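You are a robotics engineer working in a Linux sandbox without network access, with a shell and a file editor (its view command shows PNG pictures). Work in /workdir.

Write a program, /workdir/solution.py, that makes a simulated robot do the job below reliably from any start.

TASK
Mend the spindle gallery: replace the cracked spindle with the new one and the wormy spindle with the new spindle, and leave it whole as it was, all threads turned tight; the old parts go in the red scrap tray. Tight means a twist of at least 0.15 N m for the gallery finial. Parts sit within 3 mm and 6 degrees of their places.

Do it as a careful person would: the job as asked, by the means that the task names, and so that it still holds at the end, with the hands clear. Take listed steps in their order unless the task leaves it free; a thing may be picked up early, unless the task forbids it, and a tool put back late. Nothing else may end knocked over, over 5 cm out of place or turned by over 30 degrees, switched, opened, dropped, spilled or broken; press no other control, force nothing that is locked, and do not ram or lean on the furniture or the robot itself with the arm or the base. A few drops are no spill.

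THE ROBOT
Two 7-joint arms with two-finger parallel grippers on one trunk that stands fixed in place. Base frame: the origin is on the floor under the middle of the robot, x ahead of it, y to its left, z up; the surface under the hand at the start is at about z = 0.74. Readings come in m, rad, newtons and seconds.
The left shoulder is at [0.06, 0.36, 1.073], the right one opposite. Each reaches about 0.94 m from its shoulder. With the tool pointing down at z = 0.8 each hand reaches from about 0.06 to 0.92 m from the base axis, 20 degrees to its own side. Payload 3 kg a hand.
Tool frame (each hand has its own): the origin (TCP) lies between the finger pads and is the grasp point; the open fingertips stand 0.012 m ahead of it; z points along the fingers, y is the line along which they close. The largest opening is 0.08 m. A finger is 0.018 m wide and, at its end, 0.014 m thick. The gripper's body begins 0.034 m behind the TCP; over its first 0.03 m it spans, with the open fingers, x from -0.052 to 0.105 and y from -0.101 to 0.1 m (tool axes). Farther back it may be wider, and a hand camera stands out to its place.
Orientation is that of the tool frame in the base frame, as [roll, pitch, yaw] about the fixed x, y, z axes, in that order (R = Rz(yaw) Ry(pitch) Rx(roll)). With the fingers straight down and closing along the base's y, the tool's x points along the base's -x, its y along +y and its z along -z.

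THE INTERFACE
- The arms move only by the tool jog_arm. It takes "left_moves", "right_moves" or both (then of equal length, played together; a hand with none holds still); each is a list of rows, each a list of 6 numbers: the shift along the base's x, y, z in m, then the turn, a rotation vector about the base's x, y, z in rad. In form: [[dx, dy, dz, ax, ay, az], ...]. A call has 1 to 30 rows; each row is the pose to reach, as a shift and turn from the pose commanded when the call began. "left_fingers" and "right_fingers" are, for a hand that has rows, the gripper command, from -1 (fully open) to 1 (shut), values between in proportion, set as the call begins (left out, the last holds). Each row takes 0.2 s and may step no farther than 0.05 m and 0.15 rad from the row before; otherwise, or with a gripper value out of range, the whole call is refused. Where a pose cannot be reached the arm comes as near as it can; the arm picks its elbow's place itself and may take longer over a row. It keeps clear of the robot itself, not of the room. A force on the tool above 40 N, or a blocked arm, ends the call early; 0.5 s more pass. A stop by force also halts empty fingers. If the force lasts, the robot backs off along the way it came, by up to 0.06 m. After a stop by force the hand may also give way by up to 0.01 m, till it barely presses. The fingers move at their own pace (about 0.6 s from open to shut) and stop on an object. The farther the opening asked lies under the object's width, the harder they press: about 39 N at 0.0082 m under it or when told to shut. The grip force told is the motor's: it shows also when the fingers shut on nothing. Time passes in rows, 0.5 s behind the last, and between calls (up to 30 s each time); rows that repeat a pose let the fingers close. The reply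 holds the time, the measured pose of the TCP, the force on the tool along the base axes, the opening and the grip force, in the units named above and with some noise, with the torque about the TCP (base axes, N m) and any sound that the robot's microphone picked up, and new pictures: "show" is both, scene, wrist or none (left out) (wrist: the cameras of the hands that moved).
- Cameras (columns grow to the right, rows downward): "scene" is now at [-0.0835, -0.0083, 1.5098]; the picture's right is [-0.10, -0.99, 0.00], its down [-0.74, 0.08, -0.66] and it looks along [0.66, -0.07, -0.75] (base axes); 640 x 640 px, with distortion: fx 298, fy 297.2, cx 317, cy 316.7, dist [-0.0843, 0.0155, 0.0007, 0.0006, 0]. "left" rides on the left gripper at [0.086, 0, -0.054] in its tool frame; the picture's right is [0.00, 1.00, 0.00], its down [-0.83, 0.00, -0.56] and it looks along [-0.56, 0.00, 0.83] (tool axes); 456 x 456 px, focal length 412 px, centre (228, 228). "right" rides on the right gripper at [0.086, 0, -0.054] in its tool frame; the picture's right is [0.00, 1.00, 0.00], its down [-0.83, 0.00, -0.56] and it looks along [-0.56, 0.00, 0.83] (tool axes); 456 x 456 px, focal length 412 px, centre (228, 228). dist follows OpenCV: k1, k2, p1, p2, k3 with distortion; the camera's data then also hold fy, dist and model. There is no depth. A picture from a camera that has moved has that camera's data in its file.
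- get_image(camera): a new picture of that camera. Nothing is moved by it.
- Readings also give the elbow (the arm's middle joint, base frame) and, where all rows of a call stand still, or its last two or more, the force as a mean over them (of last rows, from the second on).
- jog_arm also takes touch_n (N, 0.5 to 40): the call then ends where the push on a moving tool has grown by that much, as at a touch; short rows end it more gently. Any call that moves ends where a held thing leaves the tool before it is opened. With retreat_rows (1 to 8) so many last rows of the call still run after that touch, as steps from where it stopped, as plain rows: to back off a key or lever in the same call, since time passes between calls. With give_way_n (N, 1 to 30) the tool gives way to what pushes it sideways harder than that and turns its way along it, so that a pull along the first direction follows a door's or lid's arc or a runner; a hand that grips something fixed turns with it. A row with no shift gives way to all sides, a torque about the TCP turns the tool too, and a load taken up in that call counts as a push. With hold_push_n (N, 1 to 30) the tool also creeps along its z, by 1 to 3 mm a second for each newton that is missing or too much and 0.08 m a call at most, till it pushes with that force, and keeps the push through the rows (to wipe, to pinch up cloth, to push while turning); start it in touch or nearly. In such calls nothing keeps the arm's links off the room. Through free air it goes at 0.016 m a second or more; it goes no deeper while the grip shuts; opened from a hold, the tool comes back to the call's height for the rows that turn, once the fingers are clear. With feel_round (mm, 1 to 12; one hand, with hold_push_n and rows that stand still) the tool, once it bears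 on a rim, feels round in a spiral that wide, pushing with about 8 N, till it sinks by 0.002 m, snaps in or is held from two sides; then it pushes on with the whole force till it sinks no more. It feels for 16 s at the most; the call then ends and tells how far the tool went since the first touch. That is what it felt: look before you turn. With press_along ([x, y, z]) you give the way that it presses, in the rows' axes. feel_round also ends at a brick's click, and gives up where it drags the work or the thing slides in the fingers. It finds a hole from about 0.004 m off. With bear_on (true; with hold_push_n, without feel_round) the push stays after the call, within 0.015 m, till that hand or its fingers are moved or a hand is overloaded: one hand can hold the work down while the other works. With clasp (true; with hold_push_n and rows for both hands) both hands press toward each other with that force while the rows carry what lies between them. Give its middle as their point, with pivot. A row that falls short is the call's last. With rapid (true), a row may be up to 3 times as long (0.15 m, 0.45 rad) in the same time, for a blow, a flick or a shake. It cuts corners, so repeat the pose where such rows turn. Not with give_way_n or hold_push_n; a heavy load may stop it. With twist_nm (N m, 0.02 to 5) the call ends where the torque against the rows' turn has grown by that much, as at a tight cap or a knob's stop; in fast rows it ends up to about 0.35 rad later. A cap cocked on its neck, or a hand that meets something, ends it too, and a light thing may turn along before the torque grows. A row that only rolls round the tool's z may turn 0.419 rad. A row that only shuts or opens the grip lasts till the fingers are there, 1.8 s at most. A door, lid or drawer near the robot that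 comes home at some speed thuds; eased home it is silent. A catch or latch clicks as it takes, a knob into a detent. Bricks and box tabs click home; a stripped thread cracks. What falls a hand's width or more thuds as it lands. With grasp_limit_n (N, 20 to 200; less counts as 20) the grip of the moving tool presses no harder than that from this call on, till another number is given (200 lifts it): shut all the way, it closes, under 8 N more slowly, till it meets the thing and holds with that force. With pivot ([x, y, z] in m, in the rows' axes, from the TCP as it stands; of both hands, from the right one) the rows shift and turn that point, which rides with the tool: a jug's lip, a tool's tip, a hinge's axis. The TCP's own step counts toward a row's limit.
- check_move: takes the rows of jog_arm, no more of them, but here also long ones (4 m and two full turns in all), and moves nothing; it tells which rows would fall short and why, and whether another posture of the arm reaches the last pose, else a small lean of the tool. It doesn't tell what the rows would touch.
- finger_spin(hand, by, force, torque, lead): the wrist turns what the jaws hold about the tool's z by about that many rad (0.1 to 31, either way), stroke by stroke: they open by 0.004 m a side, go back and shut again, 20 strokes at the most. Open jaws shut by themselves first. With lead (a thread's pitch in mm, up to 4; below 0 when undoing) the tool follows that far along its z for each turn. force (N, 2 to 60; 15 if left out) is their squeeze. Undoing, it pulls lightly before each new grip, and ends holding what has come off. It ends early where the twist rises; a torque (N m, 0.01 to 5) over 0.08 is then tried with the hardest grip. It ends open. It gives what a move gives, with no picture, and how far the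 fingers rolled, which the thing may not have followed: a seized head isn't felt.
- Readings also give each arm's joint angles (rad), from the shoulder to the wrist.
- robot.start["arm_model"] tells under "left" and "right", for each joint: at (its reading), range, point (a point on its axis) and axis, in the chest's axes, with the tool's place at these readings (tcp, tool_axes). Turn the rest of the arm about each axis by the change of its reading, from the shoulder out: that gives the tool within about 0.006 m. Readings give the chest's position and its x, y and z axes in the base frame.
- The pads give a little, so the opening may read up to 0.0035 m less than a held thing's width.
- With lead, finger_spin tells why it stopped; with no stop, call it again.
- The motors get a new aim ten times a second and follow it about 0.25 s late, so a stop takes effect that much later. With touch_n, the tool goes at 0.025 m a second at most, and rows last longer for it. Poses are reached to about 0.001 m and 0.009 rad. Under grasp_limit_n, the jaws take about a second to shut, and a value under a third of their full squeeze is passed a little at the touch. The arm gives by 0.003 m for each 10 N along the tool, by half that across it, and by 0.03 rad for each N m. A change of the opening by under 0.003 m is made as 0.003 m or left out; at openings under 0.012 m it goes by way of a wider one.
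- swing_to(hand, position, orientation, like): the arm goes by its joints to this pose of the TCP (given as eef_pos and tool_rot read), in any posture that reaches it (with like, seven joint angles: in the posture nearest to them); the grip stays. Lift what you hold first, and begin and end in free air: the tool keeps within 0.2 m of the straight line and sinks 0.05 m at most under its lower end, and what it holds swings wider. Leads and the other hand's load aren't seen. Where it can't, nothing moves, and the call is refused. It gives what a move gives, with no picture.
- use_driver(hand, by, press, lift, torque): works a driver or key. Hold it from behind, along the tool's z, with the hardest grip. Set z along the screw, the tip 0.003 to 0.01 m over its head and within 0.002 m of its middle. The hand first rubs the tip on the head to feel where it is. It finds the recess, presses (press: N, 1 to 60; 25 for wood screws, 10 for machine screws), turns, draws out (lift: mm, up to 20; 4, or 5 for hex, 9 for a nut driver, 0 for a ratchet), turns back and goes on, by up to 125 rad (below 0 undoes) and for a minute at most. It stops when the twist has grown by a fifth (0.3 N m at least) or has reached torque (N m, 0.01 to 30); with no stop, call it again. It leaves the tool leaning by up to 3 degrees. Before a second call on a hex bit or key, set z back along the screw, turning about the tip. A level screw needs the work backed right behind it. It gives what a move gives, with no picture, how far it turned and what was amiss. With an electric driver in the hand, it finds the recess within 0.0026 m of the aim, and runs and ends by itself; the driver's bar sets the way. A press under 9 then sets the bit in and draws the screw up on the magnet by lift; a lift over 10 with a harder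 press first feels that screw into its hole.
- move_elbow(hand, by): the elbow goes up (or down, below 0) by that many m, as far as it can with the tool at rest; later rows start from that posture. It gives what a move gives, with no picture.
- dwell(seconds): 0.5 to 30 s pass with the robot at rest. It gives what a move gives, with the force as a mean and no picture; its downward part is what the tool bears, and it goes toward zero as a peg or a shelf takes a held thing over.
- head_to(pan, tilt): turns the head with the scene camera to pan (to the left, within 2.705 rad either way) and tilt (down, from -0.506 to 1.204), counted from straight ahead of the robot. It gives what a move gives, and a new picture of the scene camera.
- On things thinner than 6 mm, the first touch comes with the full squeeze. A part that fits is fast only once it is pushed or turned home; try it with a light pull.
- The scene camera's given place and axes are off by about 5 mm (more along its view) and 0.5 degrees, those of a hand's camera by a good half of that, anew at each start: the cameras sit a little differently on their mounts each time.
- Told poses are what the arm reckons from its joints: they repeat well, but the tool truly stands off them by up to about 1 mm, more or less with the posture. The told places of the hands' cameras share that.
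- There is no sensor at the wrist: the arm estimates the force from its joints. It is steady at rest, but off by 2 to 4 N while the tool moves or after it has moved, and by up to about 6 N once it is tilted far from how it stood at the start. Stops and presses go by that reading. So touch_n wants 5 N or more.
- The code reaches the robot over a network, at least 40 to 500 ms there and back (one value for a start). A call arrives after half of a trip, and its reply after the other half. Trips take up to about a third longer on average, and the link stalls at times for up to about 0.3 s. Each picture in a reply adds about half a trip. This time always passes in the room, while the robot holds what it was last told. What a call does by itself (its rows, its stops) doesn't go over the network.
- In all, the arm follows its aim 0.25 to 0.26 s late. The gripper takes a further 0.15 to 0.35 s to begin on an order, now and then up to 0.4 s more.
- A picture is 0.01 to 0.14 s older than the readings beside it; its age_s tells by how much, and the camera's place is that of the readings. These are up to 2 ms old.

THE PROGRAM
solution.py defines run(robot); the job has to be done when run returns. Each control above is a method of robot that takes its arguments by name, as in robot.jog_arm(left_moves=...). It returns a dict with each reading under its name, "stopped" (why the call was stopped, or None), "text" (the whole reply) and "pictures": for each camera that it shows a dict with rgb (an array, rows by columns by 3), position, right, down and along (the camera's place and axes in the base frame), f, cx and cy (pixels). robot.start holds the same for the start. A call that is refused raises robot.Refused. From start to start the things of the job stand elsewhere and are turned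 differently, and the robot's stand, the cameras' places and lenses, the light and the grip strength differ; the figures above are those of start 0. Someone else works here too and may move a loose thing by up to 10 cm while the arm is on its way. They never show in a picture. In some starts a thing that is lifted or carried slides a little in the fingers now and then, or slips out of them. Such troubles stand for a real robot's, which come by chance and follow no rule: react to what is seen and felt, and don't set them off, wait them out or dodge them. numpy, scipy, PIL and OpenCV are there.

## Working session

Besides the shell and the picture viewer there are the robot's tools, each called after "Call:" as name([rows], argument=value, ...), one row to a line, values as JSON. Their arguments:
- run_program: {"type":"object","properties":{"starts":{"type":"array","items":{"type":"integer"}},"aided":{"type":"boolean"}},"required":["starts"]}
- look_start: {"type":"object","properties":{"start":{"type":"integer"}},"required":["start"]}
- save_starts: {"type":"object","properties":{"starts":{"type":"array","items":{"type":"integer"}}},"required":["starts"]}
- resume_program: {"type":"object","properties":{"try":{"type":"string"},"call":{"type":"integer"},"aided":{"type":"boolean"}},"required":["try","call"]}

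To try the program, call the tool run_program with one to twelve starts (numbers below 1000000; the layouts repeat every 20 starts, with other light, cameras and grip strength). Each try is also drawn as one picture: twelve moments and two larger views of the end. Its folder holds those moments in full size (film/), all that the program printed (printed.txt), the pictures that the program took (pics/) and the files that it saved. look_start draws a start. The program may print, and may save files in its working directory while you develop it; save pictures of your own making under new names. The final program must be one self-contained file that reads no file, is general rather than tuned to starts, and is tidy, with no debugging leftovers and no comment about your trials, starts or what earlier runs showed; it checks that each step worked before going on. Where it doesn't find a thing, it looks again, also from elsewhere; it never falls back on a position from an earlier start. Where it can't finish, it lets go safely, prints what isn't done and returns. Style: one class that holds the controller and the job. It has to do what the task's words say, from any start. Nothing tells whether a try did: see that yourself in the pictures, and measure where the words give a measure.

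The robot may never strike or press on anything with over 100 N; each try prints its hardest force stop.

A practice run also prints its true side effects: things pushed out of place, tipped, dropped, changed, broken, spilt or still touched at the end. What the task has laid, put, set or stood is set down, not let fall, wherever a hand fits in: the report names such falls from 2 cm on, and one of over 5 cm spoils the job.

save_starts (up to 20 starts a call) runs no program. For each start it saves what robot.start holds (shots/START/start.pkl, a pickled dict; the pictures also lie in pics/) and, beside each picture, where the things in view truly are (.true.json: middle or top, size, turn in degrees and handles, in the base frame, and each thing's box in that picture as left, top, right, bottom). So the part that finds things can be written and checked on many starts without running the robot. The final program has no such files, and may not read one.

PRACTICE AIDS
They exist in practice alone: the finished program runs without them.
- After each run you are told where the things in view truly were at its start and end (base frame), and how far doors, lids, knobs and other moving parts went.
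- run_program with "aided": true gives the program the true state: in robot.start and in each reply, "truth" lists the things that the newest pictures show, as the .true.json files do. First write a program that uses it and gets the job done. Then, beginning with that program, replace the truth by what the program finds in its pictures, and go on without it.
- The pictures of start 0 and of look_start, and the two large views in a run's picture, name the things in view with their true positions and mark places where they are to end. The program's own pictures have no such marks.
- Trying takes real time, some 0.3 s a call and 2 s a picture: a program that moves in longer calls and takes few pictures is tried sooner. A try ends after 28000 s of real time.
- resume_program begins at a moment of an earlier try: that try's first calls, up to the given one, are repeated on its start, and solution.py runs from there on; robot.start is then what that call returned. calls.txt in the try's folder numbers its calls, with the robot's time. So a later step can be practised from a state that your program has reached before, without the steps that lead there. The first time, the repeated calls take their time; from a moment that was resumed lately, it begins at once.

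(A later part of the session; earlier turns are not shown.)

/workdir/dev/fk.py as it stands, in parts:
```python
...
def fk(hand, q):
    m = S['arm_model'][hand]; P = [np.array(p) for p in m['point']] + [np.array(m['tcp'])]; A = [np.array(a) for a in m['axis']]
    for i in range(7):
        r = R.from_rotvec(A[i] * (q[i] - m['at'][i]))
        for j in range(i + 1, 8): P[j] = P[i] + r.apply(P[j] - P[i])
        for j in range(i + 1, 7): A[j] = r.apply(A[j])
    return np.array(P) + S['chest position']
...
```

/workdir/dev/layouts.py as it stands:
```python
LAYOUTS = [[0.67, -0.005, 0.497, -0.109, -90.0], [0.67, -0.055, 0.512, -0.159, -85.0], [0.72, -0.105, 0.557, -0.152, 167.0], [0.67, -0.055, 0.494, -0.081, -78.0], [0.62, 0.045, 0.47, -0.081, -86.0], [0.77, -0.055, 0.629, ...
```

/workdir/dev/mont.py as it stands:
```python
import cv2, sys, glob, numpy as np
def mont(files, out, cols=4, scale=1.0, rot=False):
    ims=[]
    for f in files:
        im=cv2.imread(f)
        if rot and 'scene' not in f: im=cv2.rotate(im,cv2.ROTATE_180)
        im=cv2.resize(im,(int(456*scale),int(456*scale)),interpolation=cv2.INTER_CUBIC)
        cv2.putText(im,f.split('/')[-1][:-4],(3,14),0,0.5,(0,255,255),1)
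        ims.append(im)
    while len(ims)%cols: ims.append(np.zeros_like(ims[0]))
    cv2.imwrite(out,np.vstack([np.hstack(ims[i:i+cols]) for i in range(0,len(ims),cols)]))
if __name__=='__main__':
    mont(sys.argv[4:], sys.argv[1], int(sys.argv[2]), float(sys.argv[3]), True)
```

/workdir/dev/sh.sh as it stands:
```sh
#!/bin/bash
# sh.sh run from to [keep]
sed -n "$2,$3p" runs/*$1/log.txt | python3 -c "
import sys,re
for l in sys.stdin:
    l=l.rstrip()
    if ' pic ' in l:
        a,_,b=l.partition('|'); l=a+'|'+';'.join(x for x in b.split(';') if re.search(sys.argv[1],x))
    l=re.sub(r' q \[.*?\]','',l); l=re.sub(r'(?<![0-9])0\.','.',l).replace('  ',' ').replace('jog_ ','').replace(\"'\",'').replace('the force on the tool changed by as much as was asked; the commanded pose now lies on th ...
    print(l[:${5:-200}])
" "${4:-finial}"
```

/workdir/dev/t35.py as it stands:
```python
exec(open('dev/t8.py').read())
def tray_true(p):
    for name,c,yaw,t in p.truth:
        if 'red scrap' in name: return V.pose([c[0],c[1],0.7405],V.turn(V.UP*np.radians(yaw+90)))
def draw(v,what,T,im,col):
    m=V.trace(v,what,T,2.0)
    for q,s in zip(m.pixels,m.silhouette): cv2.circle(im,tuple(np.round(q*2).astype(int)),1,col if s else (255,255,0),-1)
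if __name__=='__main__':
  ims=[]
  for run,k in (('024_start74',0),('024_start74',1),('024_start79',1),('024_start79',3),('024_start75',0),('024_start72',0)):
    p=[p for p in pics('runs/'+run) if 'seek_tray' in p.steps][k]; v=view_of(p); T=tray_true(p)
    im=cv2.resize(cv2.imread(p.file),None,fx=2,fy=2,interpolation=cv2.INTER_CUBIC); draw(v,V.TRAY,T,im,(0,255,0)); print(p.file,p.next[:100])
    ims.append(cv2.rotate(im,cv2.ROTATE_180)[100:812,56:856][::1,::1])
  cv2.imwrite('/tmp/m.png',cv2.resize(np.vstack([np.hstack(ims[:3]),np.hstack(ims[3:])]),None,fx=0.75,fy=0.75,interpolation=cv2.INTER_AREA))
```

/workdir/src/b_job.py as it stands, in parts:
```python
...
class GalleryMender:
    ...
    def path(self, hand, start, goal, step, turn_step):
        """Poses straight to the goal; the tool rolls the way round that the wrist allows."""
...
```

```bash
cd /workdir && cat dev/t37.py && cat dev/pf.py && cat dev/hooks.py && dev/sh.sh 034_start94 318 332 'spindle|tray' 220; ls runs | tail -15
```

```text
exec(open('dev/t35.py').read().split("if __name__")[0])
out=[]
for r in sorted(glob.glob('runs/0*_start*')):
    if int(r[5:8]) not in (19,22,23,24): continue
    for p in [p for p in pics(r) if 'seek_tray' in p.steps and tray_true(p) is not None]:
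        v=view_of(p); T=tray_true(p); whole=V.in_frame(v,V.project(v,V.place(T,[[x,y,0.03] for x in(-.07,.07) for y in(-.095,.095)]))).all()
        spot=V.place(v.told,V.UP*0.36)*[1,1,0]+0.7405*V.UP
        f=V.locate(v,V.TRAY,V.pose(spot),0.14,V.HALF_TURN)
        ok=V.apart(f.T,T)<0.006 and abs(V.wrap(2*(V.heading(f.T)-V.heading(T))))<0.15
        out.append((ok,whole,f.support,f.contrast,V.apart(f.T,V.pose(spot)),p.file[5:]))
for ok in (1,0):
  for whole in (1,0):
    A=[o for o in out if o[0]==ok and o[1]==whole]
    if A: A.sort(key=lambda o:(o[2]+o[3])*(1 if ok else -1)); print('ok',ok,'whole',whole,len(A),'median',np.median([o[2:4] for o in A],0).round(2),['%.2f %.2f %.2f %s'%o[2:] for o in A[:6]])
exec(open('dev/t8.py').read())
run = sorted(glob.glob('runs/*%s*' % sys.argv[1]))[-1]; want = list(map(int, sys.argv[2:]))
print(*[p.file for p in pics(run) if p.call in want])


# ================================================================ DEV HOOKS (not in the final program)
import functools, pickle, sys, traceback
np.set_printoptions(precision=4, suppress=True, linewidth=250)
LOG = open('log.txt', 'w')
STATE = NS(job=None, calls=0, truth=None, depth=0, drop=None, pics=[])
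def log(*a): print(' ' * STATE.depth, *a, file=LOG, flush=True)
def _short(v):
    if isinstance(v, np.ndarray) and v.shape == (4, 4): return '<%s h%.1f t%.1f>' % (v[:3, 3].round(4), np.degrees(heading(v)), np.degrees(tilt(v)))
    if isinstance(v, NS) and hasattr(v, 'support'): return '%s s%.2f c%.2f' % (_short(v.T), v.support, v.contrast)
    if isinstance(v, NS): return getattr(v, 'name', getattr(v, 'tint', 'ns'))
    if isinstance(v, (list, tuple)) and len(v) and isinstance(v[0], (NS, np.ndarray)): return '[%d]' % len(v)
    if isinstance(v, float): return '%.4f' % v
    return str(v)[:150]
def _truth(keys=('finial', 'rail', 'spindle', 'base', 'red scrap')):
    return '; '.join('%s %s y%d t%d' % (o['name'].replace('gallery ', '').replace('spindle', 'sp'), o['centre'], o['yaw'], o['tilt']) for o in STATE.truth or []
                     if 'centre' in o and any(k in o['name'] for k in keys) and 'leaflet' not in o['name'])
def _drop(robot, kw):
    """practice only: lets the held part go once it has been carried STATE.drop[name] metres"""
    hand = 'left' if 'left_moves' in kw else 'right'
    part = STATE.job.load[hand]
    if not part or hand + '_fingers' in kw: return None
    left = STATE.drop(part)
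    if left is None: return None
    rows = np.array(kw[hand + '_moves']); way = np.cumsum(np.linalg.norm(np.diff(np.vstack([np.zeros(6), rows])[:, :3], axis=0), axis=1))
    if way[-1] < left[0]: left[0] -= way[-1]; return None
    k = int(np.searchsorted(way, left[0])); left[0] = np.inf
    job = STATE.job; start = job.tool(hand)
    poses = [pose(start[:3, 3] + r[:3], turn(r[3:]) @ start[:3, :3]) for r in rows]
    k = max(0, k - 1)
    if k: job.now = robot.jog_arm(**job.rows(hand, poses[:k])); STATE.calls += 1
    log('DROP', part.name, _short(job.held(hand)))
    job.now = robot.jog_arm(**job.rows(hand, poses[k:k + 4]), **{hand + '_fingers': float(1 - (part.width + 0.012) / 0.04)}); STATE.calls += 2
    r = robot.jog_arm(**{hand + '_moves': [[0.0] * 6] * 4}); r = robot.jog_arm(**{hand + '_moves': [[0.0] * 6], hand + '_fingers': 1.0}); STATE.calls += 1; r['stopped'] = 'the held thing left the tool'
    return r
class _Robot:
    def __init__(self, robot): self._r = robot; self.start = robot.start; self.Refused = robot.Refused
    def __getattr__(self, name):
        def f(**kw):
            r = _drop(self._r, kw) if name == 'jog_arm' and STATE.drop else None
            if r is None: r = getattr(self._r, name)(**kw); STATE.calls += 1
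            if name == 'get_image': STATE.pics.append(r['pictures'][kw['camera']])
            if name == 'get_image':
                STATE.truth = r.get('truth'); log('  #%d pic %s | %s' % (STATE.calls, kw['camera'], _truth()))
            elif name == 'check_move':
                if 'every row is in reach' not in r['text']: log('  #%d check' % STATE.calls, r['text'][:200])
            elif 'time' in r:
                h = kw.get('hand') or ('left' if 'left_moves' in kw else 'right')
                extra = {k: v for k, v in kw.items() if not k.endswith('_moves') and k != 'hand'}
                more = [l for l in r['text'].split('\n') if not l.startswith(('left_', 'right_', 'chest', 'head', 'time')) and 'joints allow' not in l]
                log('  #%d %.1fs %s %s n%d %s ->' % (STATE.calls, r['time'], name[:4], h[0], len(kw.get(h + '_moves', [])), extra or ''), r[h + '_eef_pos'], r[h + '_tool_rot'], 'F', r[h + '_ft_force'], 'Tz', r[h + '_torque'][2], 'o', r[h + '_opening'], r[h + '_gripper_force'], 'q', np.round(r[h + '_joint angles'], 1).tolist(), *(['!!'] + more if more else []))
            return r
        return f
def _wrap(fn, name, skip=0):
    @functools.wraps(fn)
    def f(*a, **k):
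        if skip: log('> %s' % name, *[_short(v) for v in a[skip:]])
        STATE.depth += 1
        try: r = fn(*a, **k)
        except RuntimeError as e:
            if not getattr(e, 'seen', 0): log('XX', name, e); e.seen = 1
            raise
        finally: STATE.depth -= 1
        if name == 'measure_load':
            p = a[0].load[a[1]]; log('< load', _short(a[0].held(a[1])), 'tcp in part', p.grip[:3, 3], 'lean %.3f' % np.arctan2(p.grip[0, 2], -p.grip[2, 2]))
        elif name == 'calibrate': log('< mount', a[0].mount[a[1]], _short(a[0].base))
        elif name == 'rate_spindles': log('<', {k: '%.3f/%.0f/%s' % (b.share, b.length * 1e3, b.seated) for k, b in r.items()})
        elif name == 'seek_tray': log('< scrap', [_short(T @ at(z=44)) for T in a[0].scrap])
        elif name == 'seek': log('< seek', _short(r[0]))
        elif name == 'find': log('< find', _short(a[2].T))
        elif name == 'plan_grip' and r: log('< plan', _short(r.goal), 'cost %.2f lean %.2f open %.3f' % (r.cost, grip_lean(inverse(a[2].shaft) @ r.grip), r.opening), r.grip[:3, 3])
        elif r is not None: log('< %s' % name, _short(r))
        return r
    return f
_QUIET = {'grips', 'persist', 'can_visit', 'path', 'rows', 'route', 'call', 'tool', 'opening', 'held', 'bearing', 'roll', 'in_reach', 'jog', 'move', 'settle', 'travel', 'set_jaws', 'check_loads', 'fell_short', 'wound_up', 'crowds', 'rests', 'has_room', 'is_bare', 'misfit', 'spots_round', 'shoves', 'way_to_lay', 'work_spot', 'in_tray', 'beside_gallery', 'mend', 'look_past_load', 'look', 'look_from', 'look_at_gallery', 'gallery', 'obstacles', 'clearance', 'past_load', 'round_poses', 'best_pose', 'run', 'middle_yaw', 'model', 'hang', 'porch', 'under'}
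for _n, _f in list(vars(GalleryMender).items()):
    if callable(_f) and not _n.startswith('_') and _n not in _QUIET: setattr(GalleryMender, _n, _wrap(_f, _n, 1))
_mend = GalleryMender.mend
def mend(self):
    try: _mend(self)
    except Exception:
        log(traceback.format_exc()); raise
GalleryMender.mend = mend
locate = _wrap(locate, 'locate')
_fit = fit
def fit(views, what, T, *a, **k):
    r = _fit(views, what, T, *a, **k)
    if sys._getframe(1).f_code.co_name != 'locate': log('   fit', what.tint, _short(r))
    return r
def run(robot):
    STATE.job = GalleryMender(_Robot(robot))
    try: STATE.job.run()
    except Exception as e:
        log(traceback.format_exc()); print('CRASH', repr(e)[:200])
_crowds = GalleryMender.crowds
def _cr(self, hand, T):
    r = _crowds(self, hand, T)
    if r and getattr(STATE, 'cr', None) != STATE.calls: log('CROWDS', hand, _short(T), sys._getframe(2).f_code.co_name); STATE.cr = STATE.calls
    return r
GalleryMender.crowds = _cr
    #169 447.2s l n1 {left_fingers: .19999999999999996} -> [.4748, -.1654, .7789] [-3.133, -.555, 1.627] F [2.7, -.4, .9] Tz .14 o .0322 .0
   #170 448.7s l n4 -> [.4754, -.1654, .8291] [-3.133, -.553, 1.627] F [.3, 1.6, .7] Tz -.06 o .0322 .2
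  > seek_tray left
  > seek left scrap tray red <[ .4993 -.1282 .7397] h3.9 t.0> [-1.5708 -1.309 -1.0472 -.7854 -.5236 -.2618 .   .2618 .5236 .7854 1.0472 1.309 ]
   CROWDS left <[ .4618 -.1561 .8789] h116.4 t155.9> look_from
    #171 449.8s l n3 -> [.4751, -.1656, .8864] [-3.133, -.553, 1.627] F [.4, -.1, 1.4] Tz .04 o .0322 .1 !! left hand out of reach, approached as far as the arm can: row 2 (row 2: the arm would meet the other arm; short 
    #172 453.0s l n13 -> [.4208, .0522, 1.0279] [3.138, -.148, 3.14] F [1.5, 1.9, 1.4] Tz .01 o .0322 .1
    #173 pic left | red scrap tray [.497, -.13, .757] y-86 t0
   < locate <[ .4993 -.1292 .7397] h3.7 t.0> s.76 c1.00
  < seek <[ .4993 -.1292 .7397] h3.7 t.0>
  < scrap []
  > pick_up left cracked spindle
  > find left cracked spindle
   > look_round left [ .4695 -.0867 .7397]
   > park left
033_start65
033_start66
033_start69
034_start100
034_start101
034_start102
034_start105
034_start92
034_start93
034_start94
034_start95
034_start96
034_start97
034_start98
034_start99
```

```bash
cd /workdir && python3 dev/pf.py 034_start94 173; cat dev/t8.py; cat dev/t35.py; dev/sh.sh 034_start94 290 320 'spindle|tray' 260
```

```text
runs/034_start94/pics/202_left.png
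import sys, re, time; sys.path.insert(0,'dev')
from dbg import *
import types
V = types.ModuleType('V'); exec(open('src/a_vision.py').read() + open('src/b_job.py').read(), V.__dict__)
from layouts import LAYOUTS
MM = 0.001
_CAST = {}
def cast_of(f):
    d, cam = f.rsplit('/', 1)[0], f[:-4].rsplit('_', 1)[1]
    if (d, cam) not in _CAST:
        fs = sorted(glob.glob(d + '/*_%s.png' % cam), key=lambda f: int(f.split('/')[-1].split('_')[0]))
        _CAST[d, cam] = V.make_view(load_pic(fs[min(1, len(fs) - 1)]), np.zeros(6), []).cast
    return _CAST[d, cam]
def L(f, opening=0.08, mount=np.zeros(6)):
    p = load_pic(f); v = V.make_view(p, mount, [], cast_of(f))
    if 'scene' not in f: v.tool = v.told @ V.inverse(V.CAMERA); v.covers = [(V.fingers(opening), v.tool)]
    return v
def G(run):
    n = int(run.split('start')[1]) % 20
    return V.pose([LAYOUTS[n][0], LAYOUTS[n][1], 0.752])
def pics(run):
    """yields NS(file, hand, opening, mount, truth, next line, step) for each hand picture in the log"""
    lines = open(run + '/log.txt').read().split('\n'); n = dict(left=0, right=0); op = dict(left=.08, right=.08); mount = dict(left=np.zeros(6), right=np.zeros(6))
    files = {h: sorted(glob.glob(run + '/pics/*_%s.png' % h), key=lambda f: int(f.split('/')[-1].split('_')[0]))[1:] for h in n}; cal = None; steps = []
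    for i, l in enumerate(lines):
        m = re.search(r's (?:jog_|fing) ([lr]) .* o ([\d.]+) ', l)
        if m: op['left' if m[1] == 'l' else 'right'] = float(m[2])
        m = re.match(r'( *)> (\w+)(.*)', l)
        if m:
            steps = [s for s in steps if s[0] < len(m[1])] + [(len(m[1]), m[2])]
            if m[2] == 'calibrate': cal = m[3].split()[0]
        m = re.search(r'< mount \[(.*?)\]', l)
        if m: mount[cal] = np.array(m[1].split(), float)
        m = re.search(r'( *)#(\d+) pic (left|right) \|(.*)', l)
        if m:
            h = m[3]; tr = [(t[0].strip(), np.array(eval(t[1])), int(t[2]), int(t[3])) for t in re.findall(r'([a-z ]+) (\[.*?\]) y(-?\d+) t(-?\d+)', m[4])]
            if n[h] < len(files[h]):
                yield V.NS(file=files[h][n[h]], call=int(m[2]), hand=h, opening=op[h], mount=mount[h].copy(), truth=tr, next=lines[i + 1], steps=[s[1] for s in steps if s[0] < len(m[1]) - 1], run=run)
            n[h] += 1
def view_of(p): return L(p.file, p.opening, p.mount)
def tinted(v, t): return V.NS(**{**vars(v), 'rgb': np.dstack([v.tints[t] * 200] * 3).astype('float32')})
exec(open('dev/t8.py').read())
def tray_true(p):
    for name,c,yaw,t in p.truth:
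        if 'red scrap' in name: return V.pose([c[0],c[1],0.7405],V.turn(V.UP*np.radians(yaw+90)))
def draw(v,what,T,im,col):
    m=V.trace(v,what,T,2.0)
    for q,s in zip(m.pixels,m.silhouette): cv2.circle(im,tuple(np.round(q*2).astype(int)),1,col if s else (255,255,0),-1)
if __name__=='__main__':
  ims=[]
  for run,k in (('024_start74',0),('024_start74',1),('024_start79',1),('024_start79',3),('024_start75',0),('024_start72',0)):
    p=[p for p in pics('runs/'+run) if 'seek_tray' in p.steps][k]; v=view_of(p); T=tray_true(p)
    im=cv2.resize(cv2.imread(p.file),None,fx=2,fy=2,interpolation=cv2.INTER_CUBIC); draw(v,V.TRAY,T,im,(0,255,0)); print(p.file,p.next[:100])
    ims.append(cv2.rotate(im,cv2.ROTATE_180)[100:812,56:856][::1,::1])
  cv2.imwrite('/tmp/m.png',cv2.resize(np.vstack([np.hstack(ims[:3]),np.hstack(ims[3:])]),None,fx=0.75,fy=0.75,interpolation=cv2.INTER_AREA))
   #161 435.4s l n1 -> [.5687, .1164, .8827] [3.138, .7, 3.138] F [-.6, 1.0, -.2] Tz .07 o .0182 28.7
  > lay_in_tray
   #162 pic left | red scrap tray [.497, -.13, .757] y-86 t0
  > measure_load left ns
    fit wood <[.5686 .1165 .7999] h-.1 t.5> s.79 c.50
    fit wood <[.55  .1172 .8053] h-.0 t19.6> s.37 c.45
    fit wood <[.5681 .1164 .8001] h-.1 t1.5> s.80 c.48
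    fit wood <[.5749 .1166 .8003] h-.1 t9.8> s.49 c.47
    fit wood <[.5731 .1168 .8048] h-.1 t1.3> s.28 c.32
    fit wood <[.5749 .1169 .8039] h-.1 t.1> s.35 c.34
    fit wood <[.5725 .1169 .8025] h-.1 t.2> s.34 c.31
    fit wood <[.5679 .1164 .8004] h-.1 t.9> s.77 c.47
    fit wood <[.5684 .1164 .8001] h-.1 t1.0> s.82 c.48
    fit wood <[.5687 .1164 .7998] h-.1 t.2> s.82 c.49
    fit wood <[.5647 .1167 .7976] h-.1 t1.0> s.29 c.28
    fit wood <[.5627 .1169 .7962] h-.1 t1.2> s.28 c.28
    fit wood <[.5648 .117 .7948] h-.1 t1.3> s.26 c.23
  < load <[.5687 .1164 .7998] h-.1 t.2> tcp in part [ .0002 -.0003 .0829] lean .698
  > tray_pose left
  < tray_pose <[ .4755 -.1655 .7793] h93.3 t148.5>
   #164 441.1s l n16 -> [.4756, -.1658, .8492] [-3.135, -.546, 1.634] F [.3, .1, .8] Tz -.02 o .0182 28.9
   #165 442.0s l n1 -> [.4758, -.1656, .8304] [-3.136, -.553, 1.627] F [2.7, -1.5, -.8] Tz .06 o .0182 28.6
  > come_down left <[ .4755 -.1655 .7793] h93.3 t148.5>
    #166 444.3s l n5 {touch_n: 7} -> [.4756, -.1655, .7869] [-3.133, -.545, 1.627] F [2.8, -.3, 1.6] Tz .13 o .0182 28.9
    #167 445.8s l n4 {touch_n: 6} -> [.4747, -.1653, .7786] [-3.133, -.555, 1.627] F [2.7, -.4, .8] Tz .14 o .0182 29.4
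  < come_down False
   #168 pic left | red scrap tray [.497, -.13, .757] y-86 t0
  > release left
    #169 447.2s l n1 {left_fingers: .19999999999999996} -> [.4748, -.1654, .7789] [-3.133, -.555, 1.627] F [2.7, -.4, .9] Tz .14 o .0322 .0
   #170 448.7s l n4 -> [.4754, -.1654, .8291] [-3.133, -.553, 1.627] F [.3, 1.6, .7] Tz -.06 o .0322 .2
  > seek_tray left
```

View /workdir/runs/034_start94/pics/202_left.png

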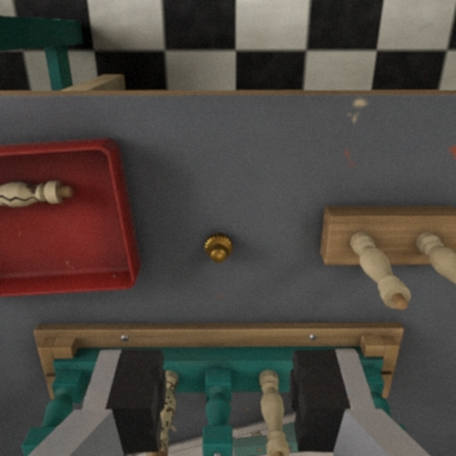

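```bash
cd /workdir && grep -n "CROWDS" runs/034_start*/log.txt | cut -c1-200; grep -n "would meet the other arm" runs/03*_start*/log.txt | cut -c1-330 | head -20; dev/sh.sh 034_start94 1 400 'XXX' 200 | grep -n -i "rail\|remove" | head -30
```

```text
runs/034_start101/log.txt:325:     CROWDS left <[ 0.4785 -0.1835  0.8781] h107.1 t156.6> look_from
runs/034_start105/log.txt:492:     CROWDS left <[ 0.5946 -0.2069  0.8621] h60.1 t154.7> look_from
runs/034_start92/log.txt:279:     CROWDS left <[ 0.4257 -0.1909  1.0371] h-180.0 t172.4> look_from
runs/034_start92/log.txt:355:     CROWDS left <[ 0.4599 -0.2579  0.8688] h74.8 t156.2> look_from
runs/034_start92/log.txt:456:     CROWDS left <[ 0.4718 -0.2154  1.0038] h-179.9 t177.6> look_from
runs/034_start92/log.txt:526:     CROWDS left <[ 0.4599 -0.258   0.8694] h75.1 t156.1> look_from
runs/034_start94/log.txt:127:   CROWDS right <[0.5122 0.1785 1.0467] h105.5 t180.0> look_from
runs/034_start94/log.txt:322:     CROWDS left <[ 0.4618 -0.1561  0.8789] h116.4 t155.9> look_from
runs/034_start94/log.txt:341:      CROWDS left <[ 0.3472 -0.1314  1.037 ] h-155.1 t176.0> look_from
runs/034_start94/log.txt:436:      CROWDS left <[ 0.155  -0.1398  1.0376] h65.6 t176.6> look_from
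runs/034_start94/log.txt:513:      CROWDS left <[ 0.4615 -0.1826  1.0558] h115.5 t173.8> look_from
runs/034_start94/log.txt:516:      CROWDS left <[ 0.4248 -0.1513  1.0675] h179.9 t162.1> look_from
runs/034_start94/log.txt:519:      CROWDS left <[ 0.3169 -0.1393  1.032 ] h151.2 t175.0> look_from
runs/034_start94/log.txt:648:      CROWDS left <[ 0.6325 -0.2202  1.0467] h-105.5 t180.0> look_from
runs/034_start94/log.txt:753:      CROWDS left <[ 0.2597 -0.1485  1.0467] h94.1 t180.0> look_from
runs/034_start94/log.txt:756:      CROWDS left <[ 0.2615 -0.1674  1.0547] h115.5 t173.5> look_from
runs/034_start94/log.txt:759:      CROWDS left <[ 0.2248 -0.1221  1.0674] h179.8 t162.0> look_from
runs/034_start94/log.txt:762:      CROWDS left <[ 0.1159 -0.1383  1.0328] h151.6 t174.7> look_from
runs/034_start94/log.txt:914:      CROWDS left <[ 0.6634 -0.252   1.0711] h157.3 t160.7> look_from
runs/034_start94/log.txt:917:      CROWDS left <[ 0.5809 -0.2173  1.0388] h136.9 t177.1> look_from
runs/034_start94/log.txt:920:      CROWDS left <[ 0.5357 -0.2153  1.0355] h-161.1 t175.7> look_from
runs/034_start94/log.txt:1272:     CROWDS left <[ 0.4937 -0.1527  0.8796] h105.3 t156.7> look_from
runs/034_start95/log.txt:260:     CROWDS left <[ 0.4801 -0.2368  1.0289] h180.0 t171.4> look_from
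runs/034_start95/log.txt:325:     CROWDS left <[ 0.4824 -0.2359  1.0289] h-180.0 t171.4> look_from
runs/034_start95/log.txt:430:     CROWDS left <[ 0.4827 -0.2361  1.0289] h-180.0 t171.4> look_from
runs/034_start95/log.txt:495:     CROWDS left <[ 0.4822 -0.2366  1.0289] h-180.0 t171.4> look_from
runs/034_start96/log.txt:256:     CROWDS left <[ 0.432  -0.1762  1.0285] h180.0 t171.4> look_from
runs/034_start96/log.txt:321:     CROWDS left <[ 0.4328 -0.1779  1.0285] h-180.0 t171.4> look_from
runs/034_start96/log.txt:422:     CROWDS left <[ 0.4315 -0.178   1.0285] h180.0 t171.4> look_from
runs/034_start96/log.txt:486:     CROWDS left <[ 0.482  -0.2186  0.8682] h86.0 t155.8> look_from
runs/034_start97/log.txt:127:   CROWDS right <[0.5121 0.1781 1.0475] h105.5 t180.0> look_from
runs/034_start98/log.txt:270:     CROWDS left <[ 0.4215 -0.206   1.0286] h-180.0 t171.4> look_from
runs/034_start98/log.txt:334:     CROWDS left <[ 0.4733 -0.213   0.8694] h92.5 t155.1> look_from
runs/034_start98/log.txt:438:     CROWDS left <[ 0.4244 -0.2016  1.0286] h-180.0 t171.4> look_from
runs/034_start98/log.txt:499:     CROWDS left <[ 0.4692 -0.2544  0.8629] h62.1 t155.0> look_from
runs/034_start99/log.txt:320:     CROWDS left <[ 0.4281 -0.1584  0.8959] h129.8 t158.1> look_from
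runs/034_start99/log.txt:486:     CROWDS left <[ 0.4445 -0.1541  0.8962] h130.6 t158.1> look_from
runs/031_start61/log.txt:481:       #231 539.2s jog_ l n17  -> [0.4982, -0.2092, 0.9263] [3.123, -0.529, 1.197] F [0.7, -1.5, -0.1] Tz 0.06 o 0.0318 0.1 q [1.0, 0.9, 0.1, 1.0, -0.5, 1.6, -0.8] !! left hand out of reach, approached as far as the arm can: row 2 (row 2: the arm would meet the other arm; short by 0.011 m and 0.175 r
runs/031_start61/log.txt:488:      #233 540.5s jog_ l n17  -> [0.4982, -0.2062, 0.9273] [3.11, -0.523, 1.213] F [0.8, -1.8, 0.3] Tz 0.05 o 0.0318 0.2 q [1.0, 0.9, 0.1, 1.0, -0.5, 1.5, -0.8] !! left hand out of reach, approached as far as the arm can: row 1 (row 1: the arm would meet the other arm; short by 0.034 m and 0.105 rad)
runs/031_start61/log.txt:489:      #234 541.4s jog_ l n5  -> [0.4981, -0.2063, 0.9272] [3.11, -0.523, 1.213] F [0.9, -1.9, 0.1] Tz 0.06 o 0.0318 0.0 q [1.0, 0.9, 0.1, 1.0, -0.5, 1.5, -0.8] !! left hand out of reach, approached as far as the arm can: row 1 (row 1: the arm would meet the other arm; short by 0.034 m and 0.0 rad)
runs/031_start86/log.txt:482:       #232 543.1s jog_ l n17  -> [0.4951, -0.1927, 0.9403] [3.005, -0.422, 1.529] F [-0.8, -3.8, 0.6] Tz -0.02 o 0.0317 0.0 q [0.9, 0.8, 0.1, 1.2, -0.4, 1.4, -0.5] !! left hand out of reach, approached as far as the arm can: row 4 (row 4: the arm would meet the other arm; short by 0.008 m and 0.122 
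runs/031_start87/log.txt:313:       #163 494.1s jog_ l n13  -> [0.4899, -0.1656, 0.9304] [3.101, -0.511, 1.73] F [1.8, 0.9, 2.6] Tz 0.04 o 0.0319 0.1 q [1.6, 1.5, -1.6, 1.0, 1.1, 2.0, -1.0] !! left hand out of reach, approached as far as the arm can: row 2 (row 2: the arm would meet the other arm; short by 0.01 m and 0.122 rad)
runs/031_start88/log.txt:335:       #173 574.9s jog_ l n15  -> [0.4335, -0.218, 0.9227] [-3.138, -0.555, 1.426] F [-2.5, 0.8, 0.1] Tz -0.18 o 0.0317 0.1 q [1.2, 1.0, -0.1, 1.0, -0.2, 1.7, -0.6] !! left hand out of reach, approached as far as the arm can: row 1 (row 1: the arm would meet the other arm; short by 0.009 m and 0.122 
runs/031_start89/log.txt:345:       #189 560.7s jog_ l n3  -> [0.5503, -0.2269, 0.8958] [-3.129, -0.557, 0.694] F [2.5, -0.9, -0.8] Tz -0.11 o 0.0318 0.0 q [1.0, 1.0, 0.0, 1.0, -0.6, 1.3, -1.2] !! left hand out of reach, approached as far as the arm can: row 3 (row 3: the arm would meet the other arm; short by 0.027 m and 0.0 ra
runs/031_start89/log.txt:346:       #190 561.6s jog_ l n21  -> [0.5496, -0.2269, 0.8965] [3.141, -0.548, 0.724] F [2.0, -1.3, -0.1] Tz -0.01 o 0.0318 0.2 q [1.0, 1.0, 0.0, 1.0, -0.6, 1.3, -1.2] !! left hand out of reach, approached as far as the arm can: row 1 (row 1: the arm would meet the other arm; short by 0.005 m and 0.105 
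runs/031_start89/log.txt:353:      #192 563.1s jog_ l n1  -> [0.5497, -0.2269, 0.8968] [3.141, -0.548, 0.724] F [2.1, -0.9, -0.2] Tz -0.04 o 0.0318 0.1 q [1.0, 1.0, 0.0, 1.0, -0.6, 1.3, -1.2] !! left hand out of reach, approached as far as the arm can: row 1 (row 1: the arm would meet the other arm; short by 0.026 m and 0.0 rad)
runs/031_start89/log.txt:512:       #256 662.3s jog_ l n3  -> [0.5471, -0.2057, 0.903] [-3.142, -0.551, 0.715] F [0.0, -1.7, -1.3] Tz -0.14 o 0.0323 0.3 q [0.8, 0.9, 0.2, 1.2, -0.8, 1.3, -1.1] !! left hand out of reach, approached as far as the arm can: row 3 (row 3: the arm would meet the other arm; short by 0.019 m and 0.0 rad
runs/031_start89/log.txt:513:       #257 663.2s jog_ l n20  -> [0.5468, -0.2062, 0.9038] [3.135, -0.546, 0.737] F [0.4, -1.2, -1.4] Tz -0.14 o 0.0323 0.0 q [0.8, 0.9, 0.2, 1.2, -0.8, 1.3, -1.1] !! left hand out of reach, approached as far as the arm can: row 1 (row 1: the arm would meet the other arm; short by 0.006 m and 0.105 
runs/031_start89/log.txt:520:      #259 664.7s jog_ l n1  -> [0.5469, -0.2063, 0.904] [3.135, -0.546, 0.737] F [0.4, -1.2, -1.5] Tz -0.14 o 0.0323 0.2 q [0.8, 0.9, 0.2, 1.2, -0.8, 1.3, -1.1] !! left hand out of reach, approached as far as the arm can: row 1 (row 1: the arm would meet the other arm; short by 0.018 m and 0.0 rad)
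runs/031_start91/log.txt:319:       #169 489.9s jog_ l n3  -> [0.4883, -0.2181, 0.9172] [3.136, -0.548, 1.196] F [-0.9, 1.0, -0.1] Tz -0.14 o 0.0315 0.1 q [1.0, 1.0, 0.1, 0.9, -0.5, 1.6, -0.8] !! left hand out of reach, approached as far as the arm can: row 3 (row 3: the arm would meet the other arm; short by 0.006 m and 0.0 rad
runs/031_start91/log.txt:320:       #170 491.0s jog_ l n17  -> [0.4884, -0.218, 0.9169] [3.136, -0.55, 1.196] F [-0.9, 1.0, 0.0] Tz -0.12 o 0.0315 0.0 q [1.0, 1.0, 0.1, 0.9, -0.5, 1.6, -0.8] !! left hand out of reach, approached as far as the arm can: row 1 (row 1: the arm would meet the other arm; short by 0.008 m and 0.122 rad
runs/031_start91/log.txt:327:      #172 492.9s jog_ l n1  -> [0.4884, -0.218, 0.9169] [3.136, -0.55, 1.196] F [-0.8, 0.9, 0.2] Tz -0.12 o 0.0315 0.0 q [1.0, 1.0, 0.1, 0.9, -0.5, 1.6, -0.8] !! left hand out of reach, approached as far as the arm can: row 1 (row 1: the arm would meet the other arm; short by 0.006 m and 0.0 rad)
runs/031_start91/log.txt:328:      #173 494.0s jog_ l n17  -> [0.4884, -0.218, 0.9169] [3.136, -0.55, 1.196] F [-0.8, 1.0, 0.0] Tz -0.15 o 0.0315 0.1 q [1.0, 1.0, 0.1, 0.9, -0.5, 1.6, -0.8] !! left hand out of reach, approached as far as the arm can: row 1 (row 1: the arm would meet the other arm; short by 0.039 m and 0.122 rad)
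runs/031_start91/log.txt:329:      #174 495.0s jog_ l n5  -> [0.4884, -0.218, 0.9169] [3.136, -0.55, 1.196] F [-0.8, 0.9, 0.0] Tz -0.14 o 0.0315 0.2 q [1.0, 1.0, 0.1, 0.9, -0.5, 1.6, -0.8] !! left hand out of reach, approached as far as the arm can: row 1 (row 1: the arm would meet the other arm; short by 0.037 m and 0.0 rad)
runs/033_start63/log.txt:382:       #228 655.5s jog_ r n22  -> [0.3221, 0.2664, 1.037] [-3.071, -0.014, -1.351] F [-0.2, -2.0, 0.2] Tz -0.1 o 0.08 0.0 q [1.5, 0.4, -0.3, 1.6, 0.1, 1.1, -0.7] !! right hand out of reach, approached as far as the arm can: row 15 (row 15: the arm would meet the other arm; short by 0.003 m and 0.07 r
runs/033_start63/log.txt:502:       #259 731.3s jog_ r n5  -> [0.1239, 0.2186, 1.0461] [-3.142, -0.064, 3.14] F [1.4, -0.8, 0.2] Tz -0.21 o 0.08 0.1 q [1.6, 0.1, -0.2, 2.0, 0.1, 1.1, 1.4] !! right hand out of reach, approached as far as the arm can: row 4 (row 4: the arm would meet the other arm; short by 0.017 m and 0.052 rad) 
runs/033_start63/log.txt:504:       #261 732.2s jog_ r n22  -> [0.124, 0.2207, 1.0465] [3.142, -0.066, -3.105] F [0.5, -1.3, -0.5] Tz -0.16 o 0.08 0.0 q [1.6, 0.1, -0.2, 2.0, 0.1, 1.1, 1.3] !! right hand out of reach, approached as far as the arm can: row 1 (row 1: the arm would meet the other arm; short by 0.003 m and 0.087 rad
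131: > remove_finial
237: > remove_rail
250: > grasp right top rail <[.  .  .003] h-90.0 t180.0>
253: > hold right top rail
```

```bash
cd /workdir && dev/sh.sh 034_start94 250 275 'XXX' 260; sed -n 253,262p runs/034_start94/log.txt | cut -c1-400; ls runs/034_start94/film; cat dev/fk.py | head -60; sed -n 320,324p runs/034_start94/log.txt | cut -c1-700
```

```text
 > grasp right top rail <[.  .  .003] h-90.0 t180.0>
   #139 396.0s r n1 {right_fingers: 1.0, grasp_limit_n: 200} -> [.6684, .044, .8715] [-3.14, .0, -1.567] F [-2.2, .8, .2] Tz .09 o .0339 29.3
  #140 398.1s r n7 {touch_n: 15} -> [.6683, .0446, .9016] [-3.14, .0, -1.567] F [-.3, .0, -1.5] Tz -.01 o .0339 29.0
 > hold right top rail
  #141 399.1s r n1 -> [.6681, .0443, .9117] [3.142, -.002, -1.567] F [.2, 1.2, -3.3] Tz .14 o .0339 28.9
  #142 404.2s r n22 -> [.6687, -.5054, .9121] [-3.14, .002, -1.574] F [-.6, 2.4, -.9] Tz .06 o .0339 28.8
  #143 405.2s r n2 -> [.6678, -.5052, .8719] [-3.138, .002, -1.574] F [-.6, .8, -.3] Tz .14 o .0339 29.2
  #144 409.2s r n9 {touch_n: 8} -> [.6678, -.5055, .788] [-3.14, .002, -1.574] F [1.2, .7, .9] Tz .27 o .0339 29.6
 > replace_spindle cracked spindle 102
 > scrap_spindle cracked spindle 102
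  > seek_tray left
  > seek left scrap tray red <[ .4974 -.1303 .7397] h3.8 t.0> [-1.5708 -1.309 -1.0472 -.7854 -.5236 -.2618 .   .2618 .5236 .7854 1.0472 1.309 ]
    #145 412.7s l n14 -> [.4191, -.13, 1.0282] [3.135, -.148, -3.14] F [1.1, 1.4, .7] Tz .06 o .0801 .0
    #146 pic left |
   < locate <[ .4993 -.1282 .7397] h3.9 t.0> s.81 c.99
  < seek <[ .4993 -.1282 .7397] h3.9 t.0>
  < scrap []
  > seek_stand left
  > seek left stand of the new spindles wood <[.5157 .2059 .7404] h-179.8 t.0> [-3.1416 -2.8798 -2.618 -2.3562 -2.0944 -1.8326 -1.5708 -1.309 -1.0472 -.7854 -.5236 -.2618 .   .2618 .5236 .7854 1.0472 1.309  1.57
    #147 415.6s l n9 -> [.437, .2061, 1.0283] [-3.131, -.157, 3.137] F [1.4, -.4, 2.0] Tz -.06 o .0801 .0
    #148 pic left |
   < locate <[.5159 .2058 .7397] h-179.9 t.0> s.85 c.43
  < seek <[.5159 .2058 .7397] h-179.9 t.0>
  > draw_spindle cracked spindle <[.6691 .1466 .774 ] h-.1 t.0> <[.569 .1162 .8  ] h-.1 t.0> (.7, .55, .3)
  > park left
    #149 418.6s l n6 -> [.4205, .4104, 1.1003] [3.138, .005, 3.14] F [2.6, 2.3, .7] Tz -.01 o .0801 .1
  > hold right top rail
    #141 399.1s jog_ r n1  -> [0.6681, 0.0443, 0.9117] [3.142, -0.002, -1.567] F [0.2, 1.2, -3.3] Tz 0.14 o 0.0339 28.9 q [0.9, 0.8, -0.4, 1.4, 0.4, 1.0, -1.2]
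    #142 404.2s jog_ r n22  -> [0.6687, -0.5054, 0.9121] [-3.14, 0.002, -1.574] F [-0.6, 2.4, -0.9] Tz 0.06 o 0.0339 28.8 q [0.3, 0.5, -0.6, 1.9, 0.4, 0.8, -2.1]
    #143 405.2s jog_ r n2  -> [0.6678, -0.5052, 0.8719] [-3.138, 0.002, -1.574] F [-0.6, 0.8, -0.3] Tz 0.14 o 0.0339 29.2 q [0.3, 0.6, -0.6, 1.9, 0.5, 0.8, -2.1]
    #144 409.2s jog_ r n9 {'touch_n': 8} -> [0.6678, -0.5055, 0.788] [-3.14, 0.002, -1.574] F [1.2, 0.7, 0.9] Tz 0.27 o 0.0339 29.6 q [0.3, 0.7, -0.5, 1.9, 0.6, 0.7, -2.2]
 > replace_spindle cracked spindle 102
  > scrap_spindle cracked spindle 102
   > seek_tray left
    > seek left scrap tray red <[ 0.4974 -0.1303  0.7397] h3.8 t0.0> [-1.5708 -1.309  -1.0472 -0.7854 -0.5236 -0.2618  0.      0.2618  0.5236  0.7854  1.0472  1.309 ]
       #145 412.7s jog_ l n14  -> [0.4191, -0.13, 1.0282] [3.135, -0.148, -3.14] F [1.1, 1.4, 0.7] Tz 0.06 o 0.0801 0.0 q [1.2, 0.3, -0.3, 1.8, 0.2, 1.2, 0.8]
00_0s.png
01_16s.png
02_53s.png
03_81s.png
04_109s.png
05_142s.png
06_374s.png
07_465s.png
08_594s.png
09_758s.png
10_1091s.png
11_1236s.png
import pickle, numpy as np, re, sys, glob
from scipy.spatial.transform import Rotation as R
S = pickle.load(open('shots/0/start.pkl', 'rb'))
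def fk(hand, q):
    m = S['arm_model'][hand]; P = [np.array(p) for p in m['point']] + [np.array(m['tcp'])]; A = [np.array(a) for a in m['axis']]
    for i in range(7):
        r = R.from_rotvec(A[i] * (q[i] - m['at'][i]))
        for j in range(i + 1, 8): P[j] = P[i] + r.apply(P[j] - P[i])
        for j in range(i + 1, 7): A[j] = r.apply(A[j])
    return np.array(P) + S['chest position']
if __name__ == '__main__':
    print('ranges', np.round(S['arm_model']['right']['range'], 2).tolist())
    for f in sorted(glob.glob(sys.argv[1] + '/log.txt')):
        t = open(f).read(); t0 = t[:t.index('> scrap_spindle')]
        q = eval(re.findall(r'jog_ r .* q (\[.*?\])', t0)[-1]); P = fk('right', q)
        print(f[5:16], 'R', q, 'elbow', P[3].round(2), 'wrist', P[5].round(2), 'meets', t.count('meet the other arm'))
    print(fk('left', [0.6, 1.1, 0.7, 1.1, -1.1, 1.6, -0.7]).round(2)[[3, 5, 7]].tolist())
   > seek_tray left
    > seek left scrap tray red <[ 0.4993 -0.1282  0.7397] h3.9 t0.0> [-1.5708 -1.309  -1.0472 -0.7854 -0.5236 -0.2618  0.      0.2618  0.5236  0.7854  1.0472  1.309 ]
     CROWDS left <[ 0.4618 -0.1561  0.8789] h116.4 t155.9> look_from
       #171 449.8s jog_ l n3  -> [0.4751, -0.1656, 0.8864] [-3.133, -0.553, 1.627] F [0.4, -0.1, 1.4] Tz 0.04 o 0.0322 0.1 q [1.0, 0.9, -0.0, 1.1, -0.3, 1.6, -0.5] !! left hand out of reach, approached as far as the arm can: row 2 (row 2: the arm would meet the other arm; short by 0.004 m and 0.0 rad)
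       #172 453.0s jog_ l n13  -> [0.4208, 0.0522, 1.0279] [3.138, -0.148, 3.14] F [1.5, 1.9, 1.4] Tz 0.01 o 0.0322 0.1 q [0.9, -0.1, -0.2, 2.3, 0.1, 1.1, 0.6]
```

```bash
cd /workdir && python3 dev/fk.py 'runs/03[14]_start*'; python3 dev/mont.py /tmp/m.png 2 1.0 runs/034_start94/film/07_465s.png runs/034_start94/film/09_758s.png; python3 - <<'E'
import sys; sys.path.insert(0,'dev')
from fk import *
for h,q in (('left',[1.0,0.9,0,1.1,-0.3,1.6,-0.5]),('right',[0.3,0.7,-0.5,1.9,0.6,0.7,-2.2])):
    print(h, fk(h,q).round(3).tolist())
E
```

```text
ranges [[-2.86, 2.86], [-1.73, 1.73], [-2.86, 2.86], [0.1, 3.04], [-2.86, 2.86], [-0.58, 3.12], [-3.65, 2.08]]
031_start61 R [0.1, 0.8, -0.6, 1.7, 0.6, 0.8, -2.3] elbow [ 0.34 -0.38  1.24] wrist [ 0.61 -0.57  1.04] meets 3
031_start82 R [-0.0, 1.0, -0.5, 1.4, 0.6, 0.9, -2.3] elbow [ 0.36 -0.4   1.18] wrist [ 0.66 -0.57  0.99] meets 0
031_start83 R [0.1, 0.9, -0.6, 1.7, 0.6, 0.8, -2.3] elbow [ 0.35 -0.38  1.22] wrist [ 0.6  -0.57  0.98] meets 0
031_start84 R [0.3, 0.7, -0.5, 2.1, 0.6, 0.6, -2.2] elbow [ 0.32 -0.32  1.27] wrist [ 0.54 -0.44  0.96] meets 0
031_start85 R [2.3, -1.2, -2.3, 1.2, -0.9, 1.1, -1.5] elbow [ 0.32 -0.55  1.14] wrist [ 0.68 -0.6   1.01] meets 0
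031_start86 R [0.2, 0.8, -0.5, 1.8, 0.6, 0.7, -2.2] elbow [ 0.34 -0.34  1.24] wrist [ 0.61 -0.48  0.99] meets 1
031_start87 R [0.1, 0.8, -0.5, 1.7, 0.6, 0.7, -2.3] elbow [ 0.34 -0.37  1.24] wrist [ 0.62 -0.53  1.02] meets 1
031_start88 R [0.2, 0.8, -0.6, 1.9, 0.7, 0.7, -2.4] elbow [ 0.34 -0.35  1.24] wrist [ 0.57 -0.53  0.98] meets 1
031_start89 R [0.1, 0.9, -0.5, 1.5, 0.6, 0.8, -2.2] elbow [ 0.35 -0.37  1.21] wrist [ 0.66 -0.52  1.02] meets 6
031_start90 R [0.2, 0.7, -0.5, 2.0, 0.6, 0.6, -2.3] elbow [ 0.32 -0.35  1.27] wrist [ 0.56 -0.49  0.99] meets 0
031_start91 R [0.1, 0.8, -0.6, 1.7, 0.6, 0.7, -2.3] elbow [ 0.34 -0.38  1.24] wrist [ 0.61 -0.57  1.04] meets 5
034_start10 R [0.2, 0.8, -0.5, 1.8, 0.6, 0.7, -2.2] elbow [ 0.34 -0.34  1.24] wrist [ 0.61 -0.48  0.99] meets 0
034_start10 R [0.1, 0.8, -0.5, 1.7, 0.6, 0.8, -2.3] elbow [ 0.34 -0.37  1.24] wrist [ 0.62 -0.53  1.02] meets 1
034_start10 R [-0.0, 1.0, -0.5, 1.4, 0.6, 0.9, -2.3] elbow [ 0.36 -0.4   1.18] wrist [ 0.66 -0.57  0.99] meets 0
034_start10 R [0.0, 1.1, -0.5, 1.2, 0.5, 1.0, -2.1] elbow [ 0.37 -0.4   1.15] wrist [ 0.7  -0.56  0.99] meets 0
034_start92 R [0.1, 0.9, -0.6, 1.6, 0.6, 0.8, -2.4] elbow [ 0.35 -0.38  1.22] wrist [ 0.63 -0.57  1.01] meets 10
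034_start93 R [0.2, 0.7, -0.6, 2.0, 0.6, 0.6, -2.3] elbow [ 0.32 -0.35  1.27] wrist [ 0.55 -0.53  1.  ] meets 0
034_start94 R [0.3, 0.7, -0.5, 1.9, 0.6, 0.7, -2.2] elbow [ 0.32 -0.32  1.27] wrist [ 0.6  -0.43  1.01] meets 2
034_start95 R [0.1, 0.9, -0.5, 1.5, 0.6, 0.8, -2.2] elbow [ 0.35 -0.37  1.21] wrist [ 0.66 -0.52  1.02] meets 0
034_start96 R [0.1, 0.8, -0.6, 1.7, 0.6, 0.7, -2.3] elbow [ 0.34 -0.38  1.24] wrist [ 0.61 -0.57  1.04] meets 5
034_start97 R [0.3, 0.8, -0.5, 1.9, 0.6, 0.7, -2.2] elbow [ 0.34 -0.32  1.24] wrist [ 0.59 -0.43  0.96] meets 0
034_start98 R [0.1, 0.8, -0.6, 1.7, 0.6, 0.7, -2.3] elbow [ 0.34 -0.38  1.24] wrist [ 0.61 -0.57  1.04] meets 10
034_start99 R [0.2, 0.7, -0.6, 2.0, 0.6, 0.6, -2.3] elbow [ 0.32 -0.35  1.27] wrist [ 0.55 -0.53  1.  ] meets 0
[[0.29, 0.14, 1.16], [0.44, -0.21, 1.06], [0.53, -0.18, 0.86]]
left [[0.06, 0.36, 1.073], [0.06, 0.36, 1.073], [0.194, 0.152, 1.269], [0.221, 0.109, 1.205], [0.429, -0.214, 1.12], [0.429, -0.214, 1.12], [0.474, -0.225, 0.99], [0.476, -0.173, 0.904]]
right [[0.06, -0.36, 1.073], [0.06, -0.36, 1.073], [0.254, -0.3, 1.315], [0.319, -0.321, 1.268], [0.596, -0.431, 1.012], [0.596, -0.431, 1.012], [0.67, -0.473, 0.903], [0.67, -0.467, 0.803]]
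```

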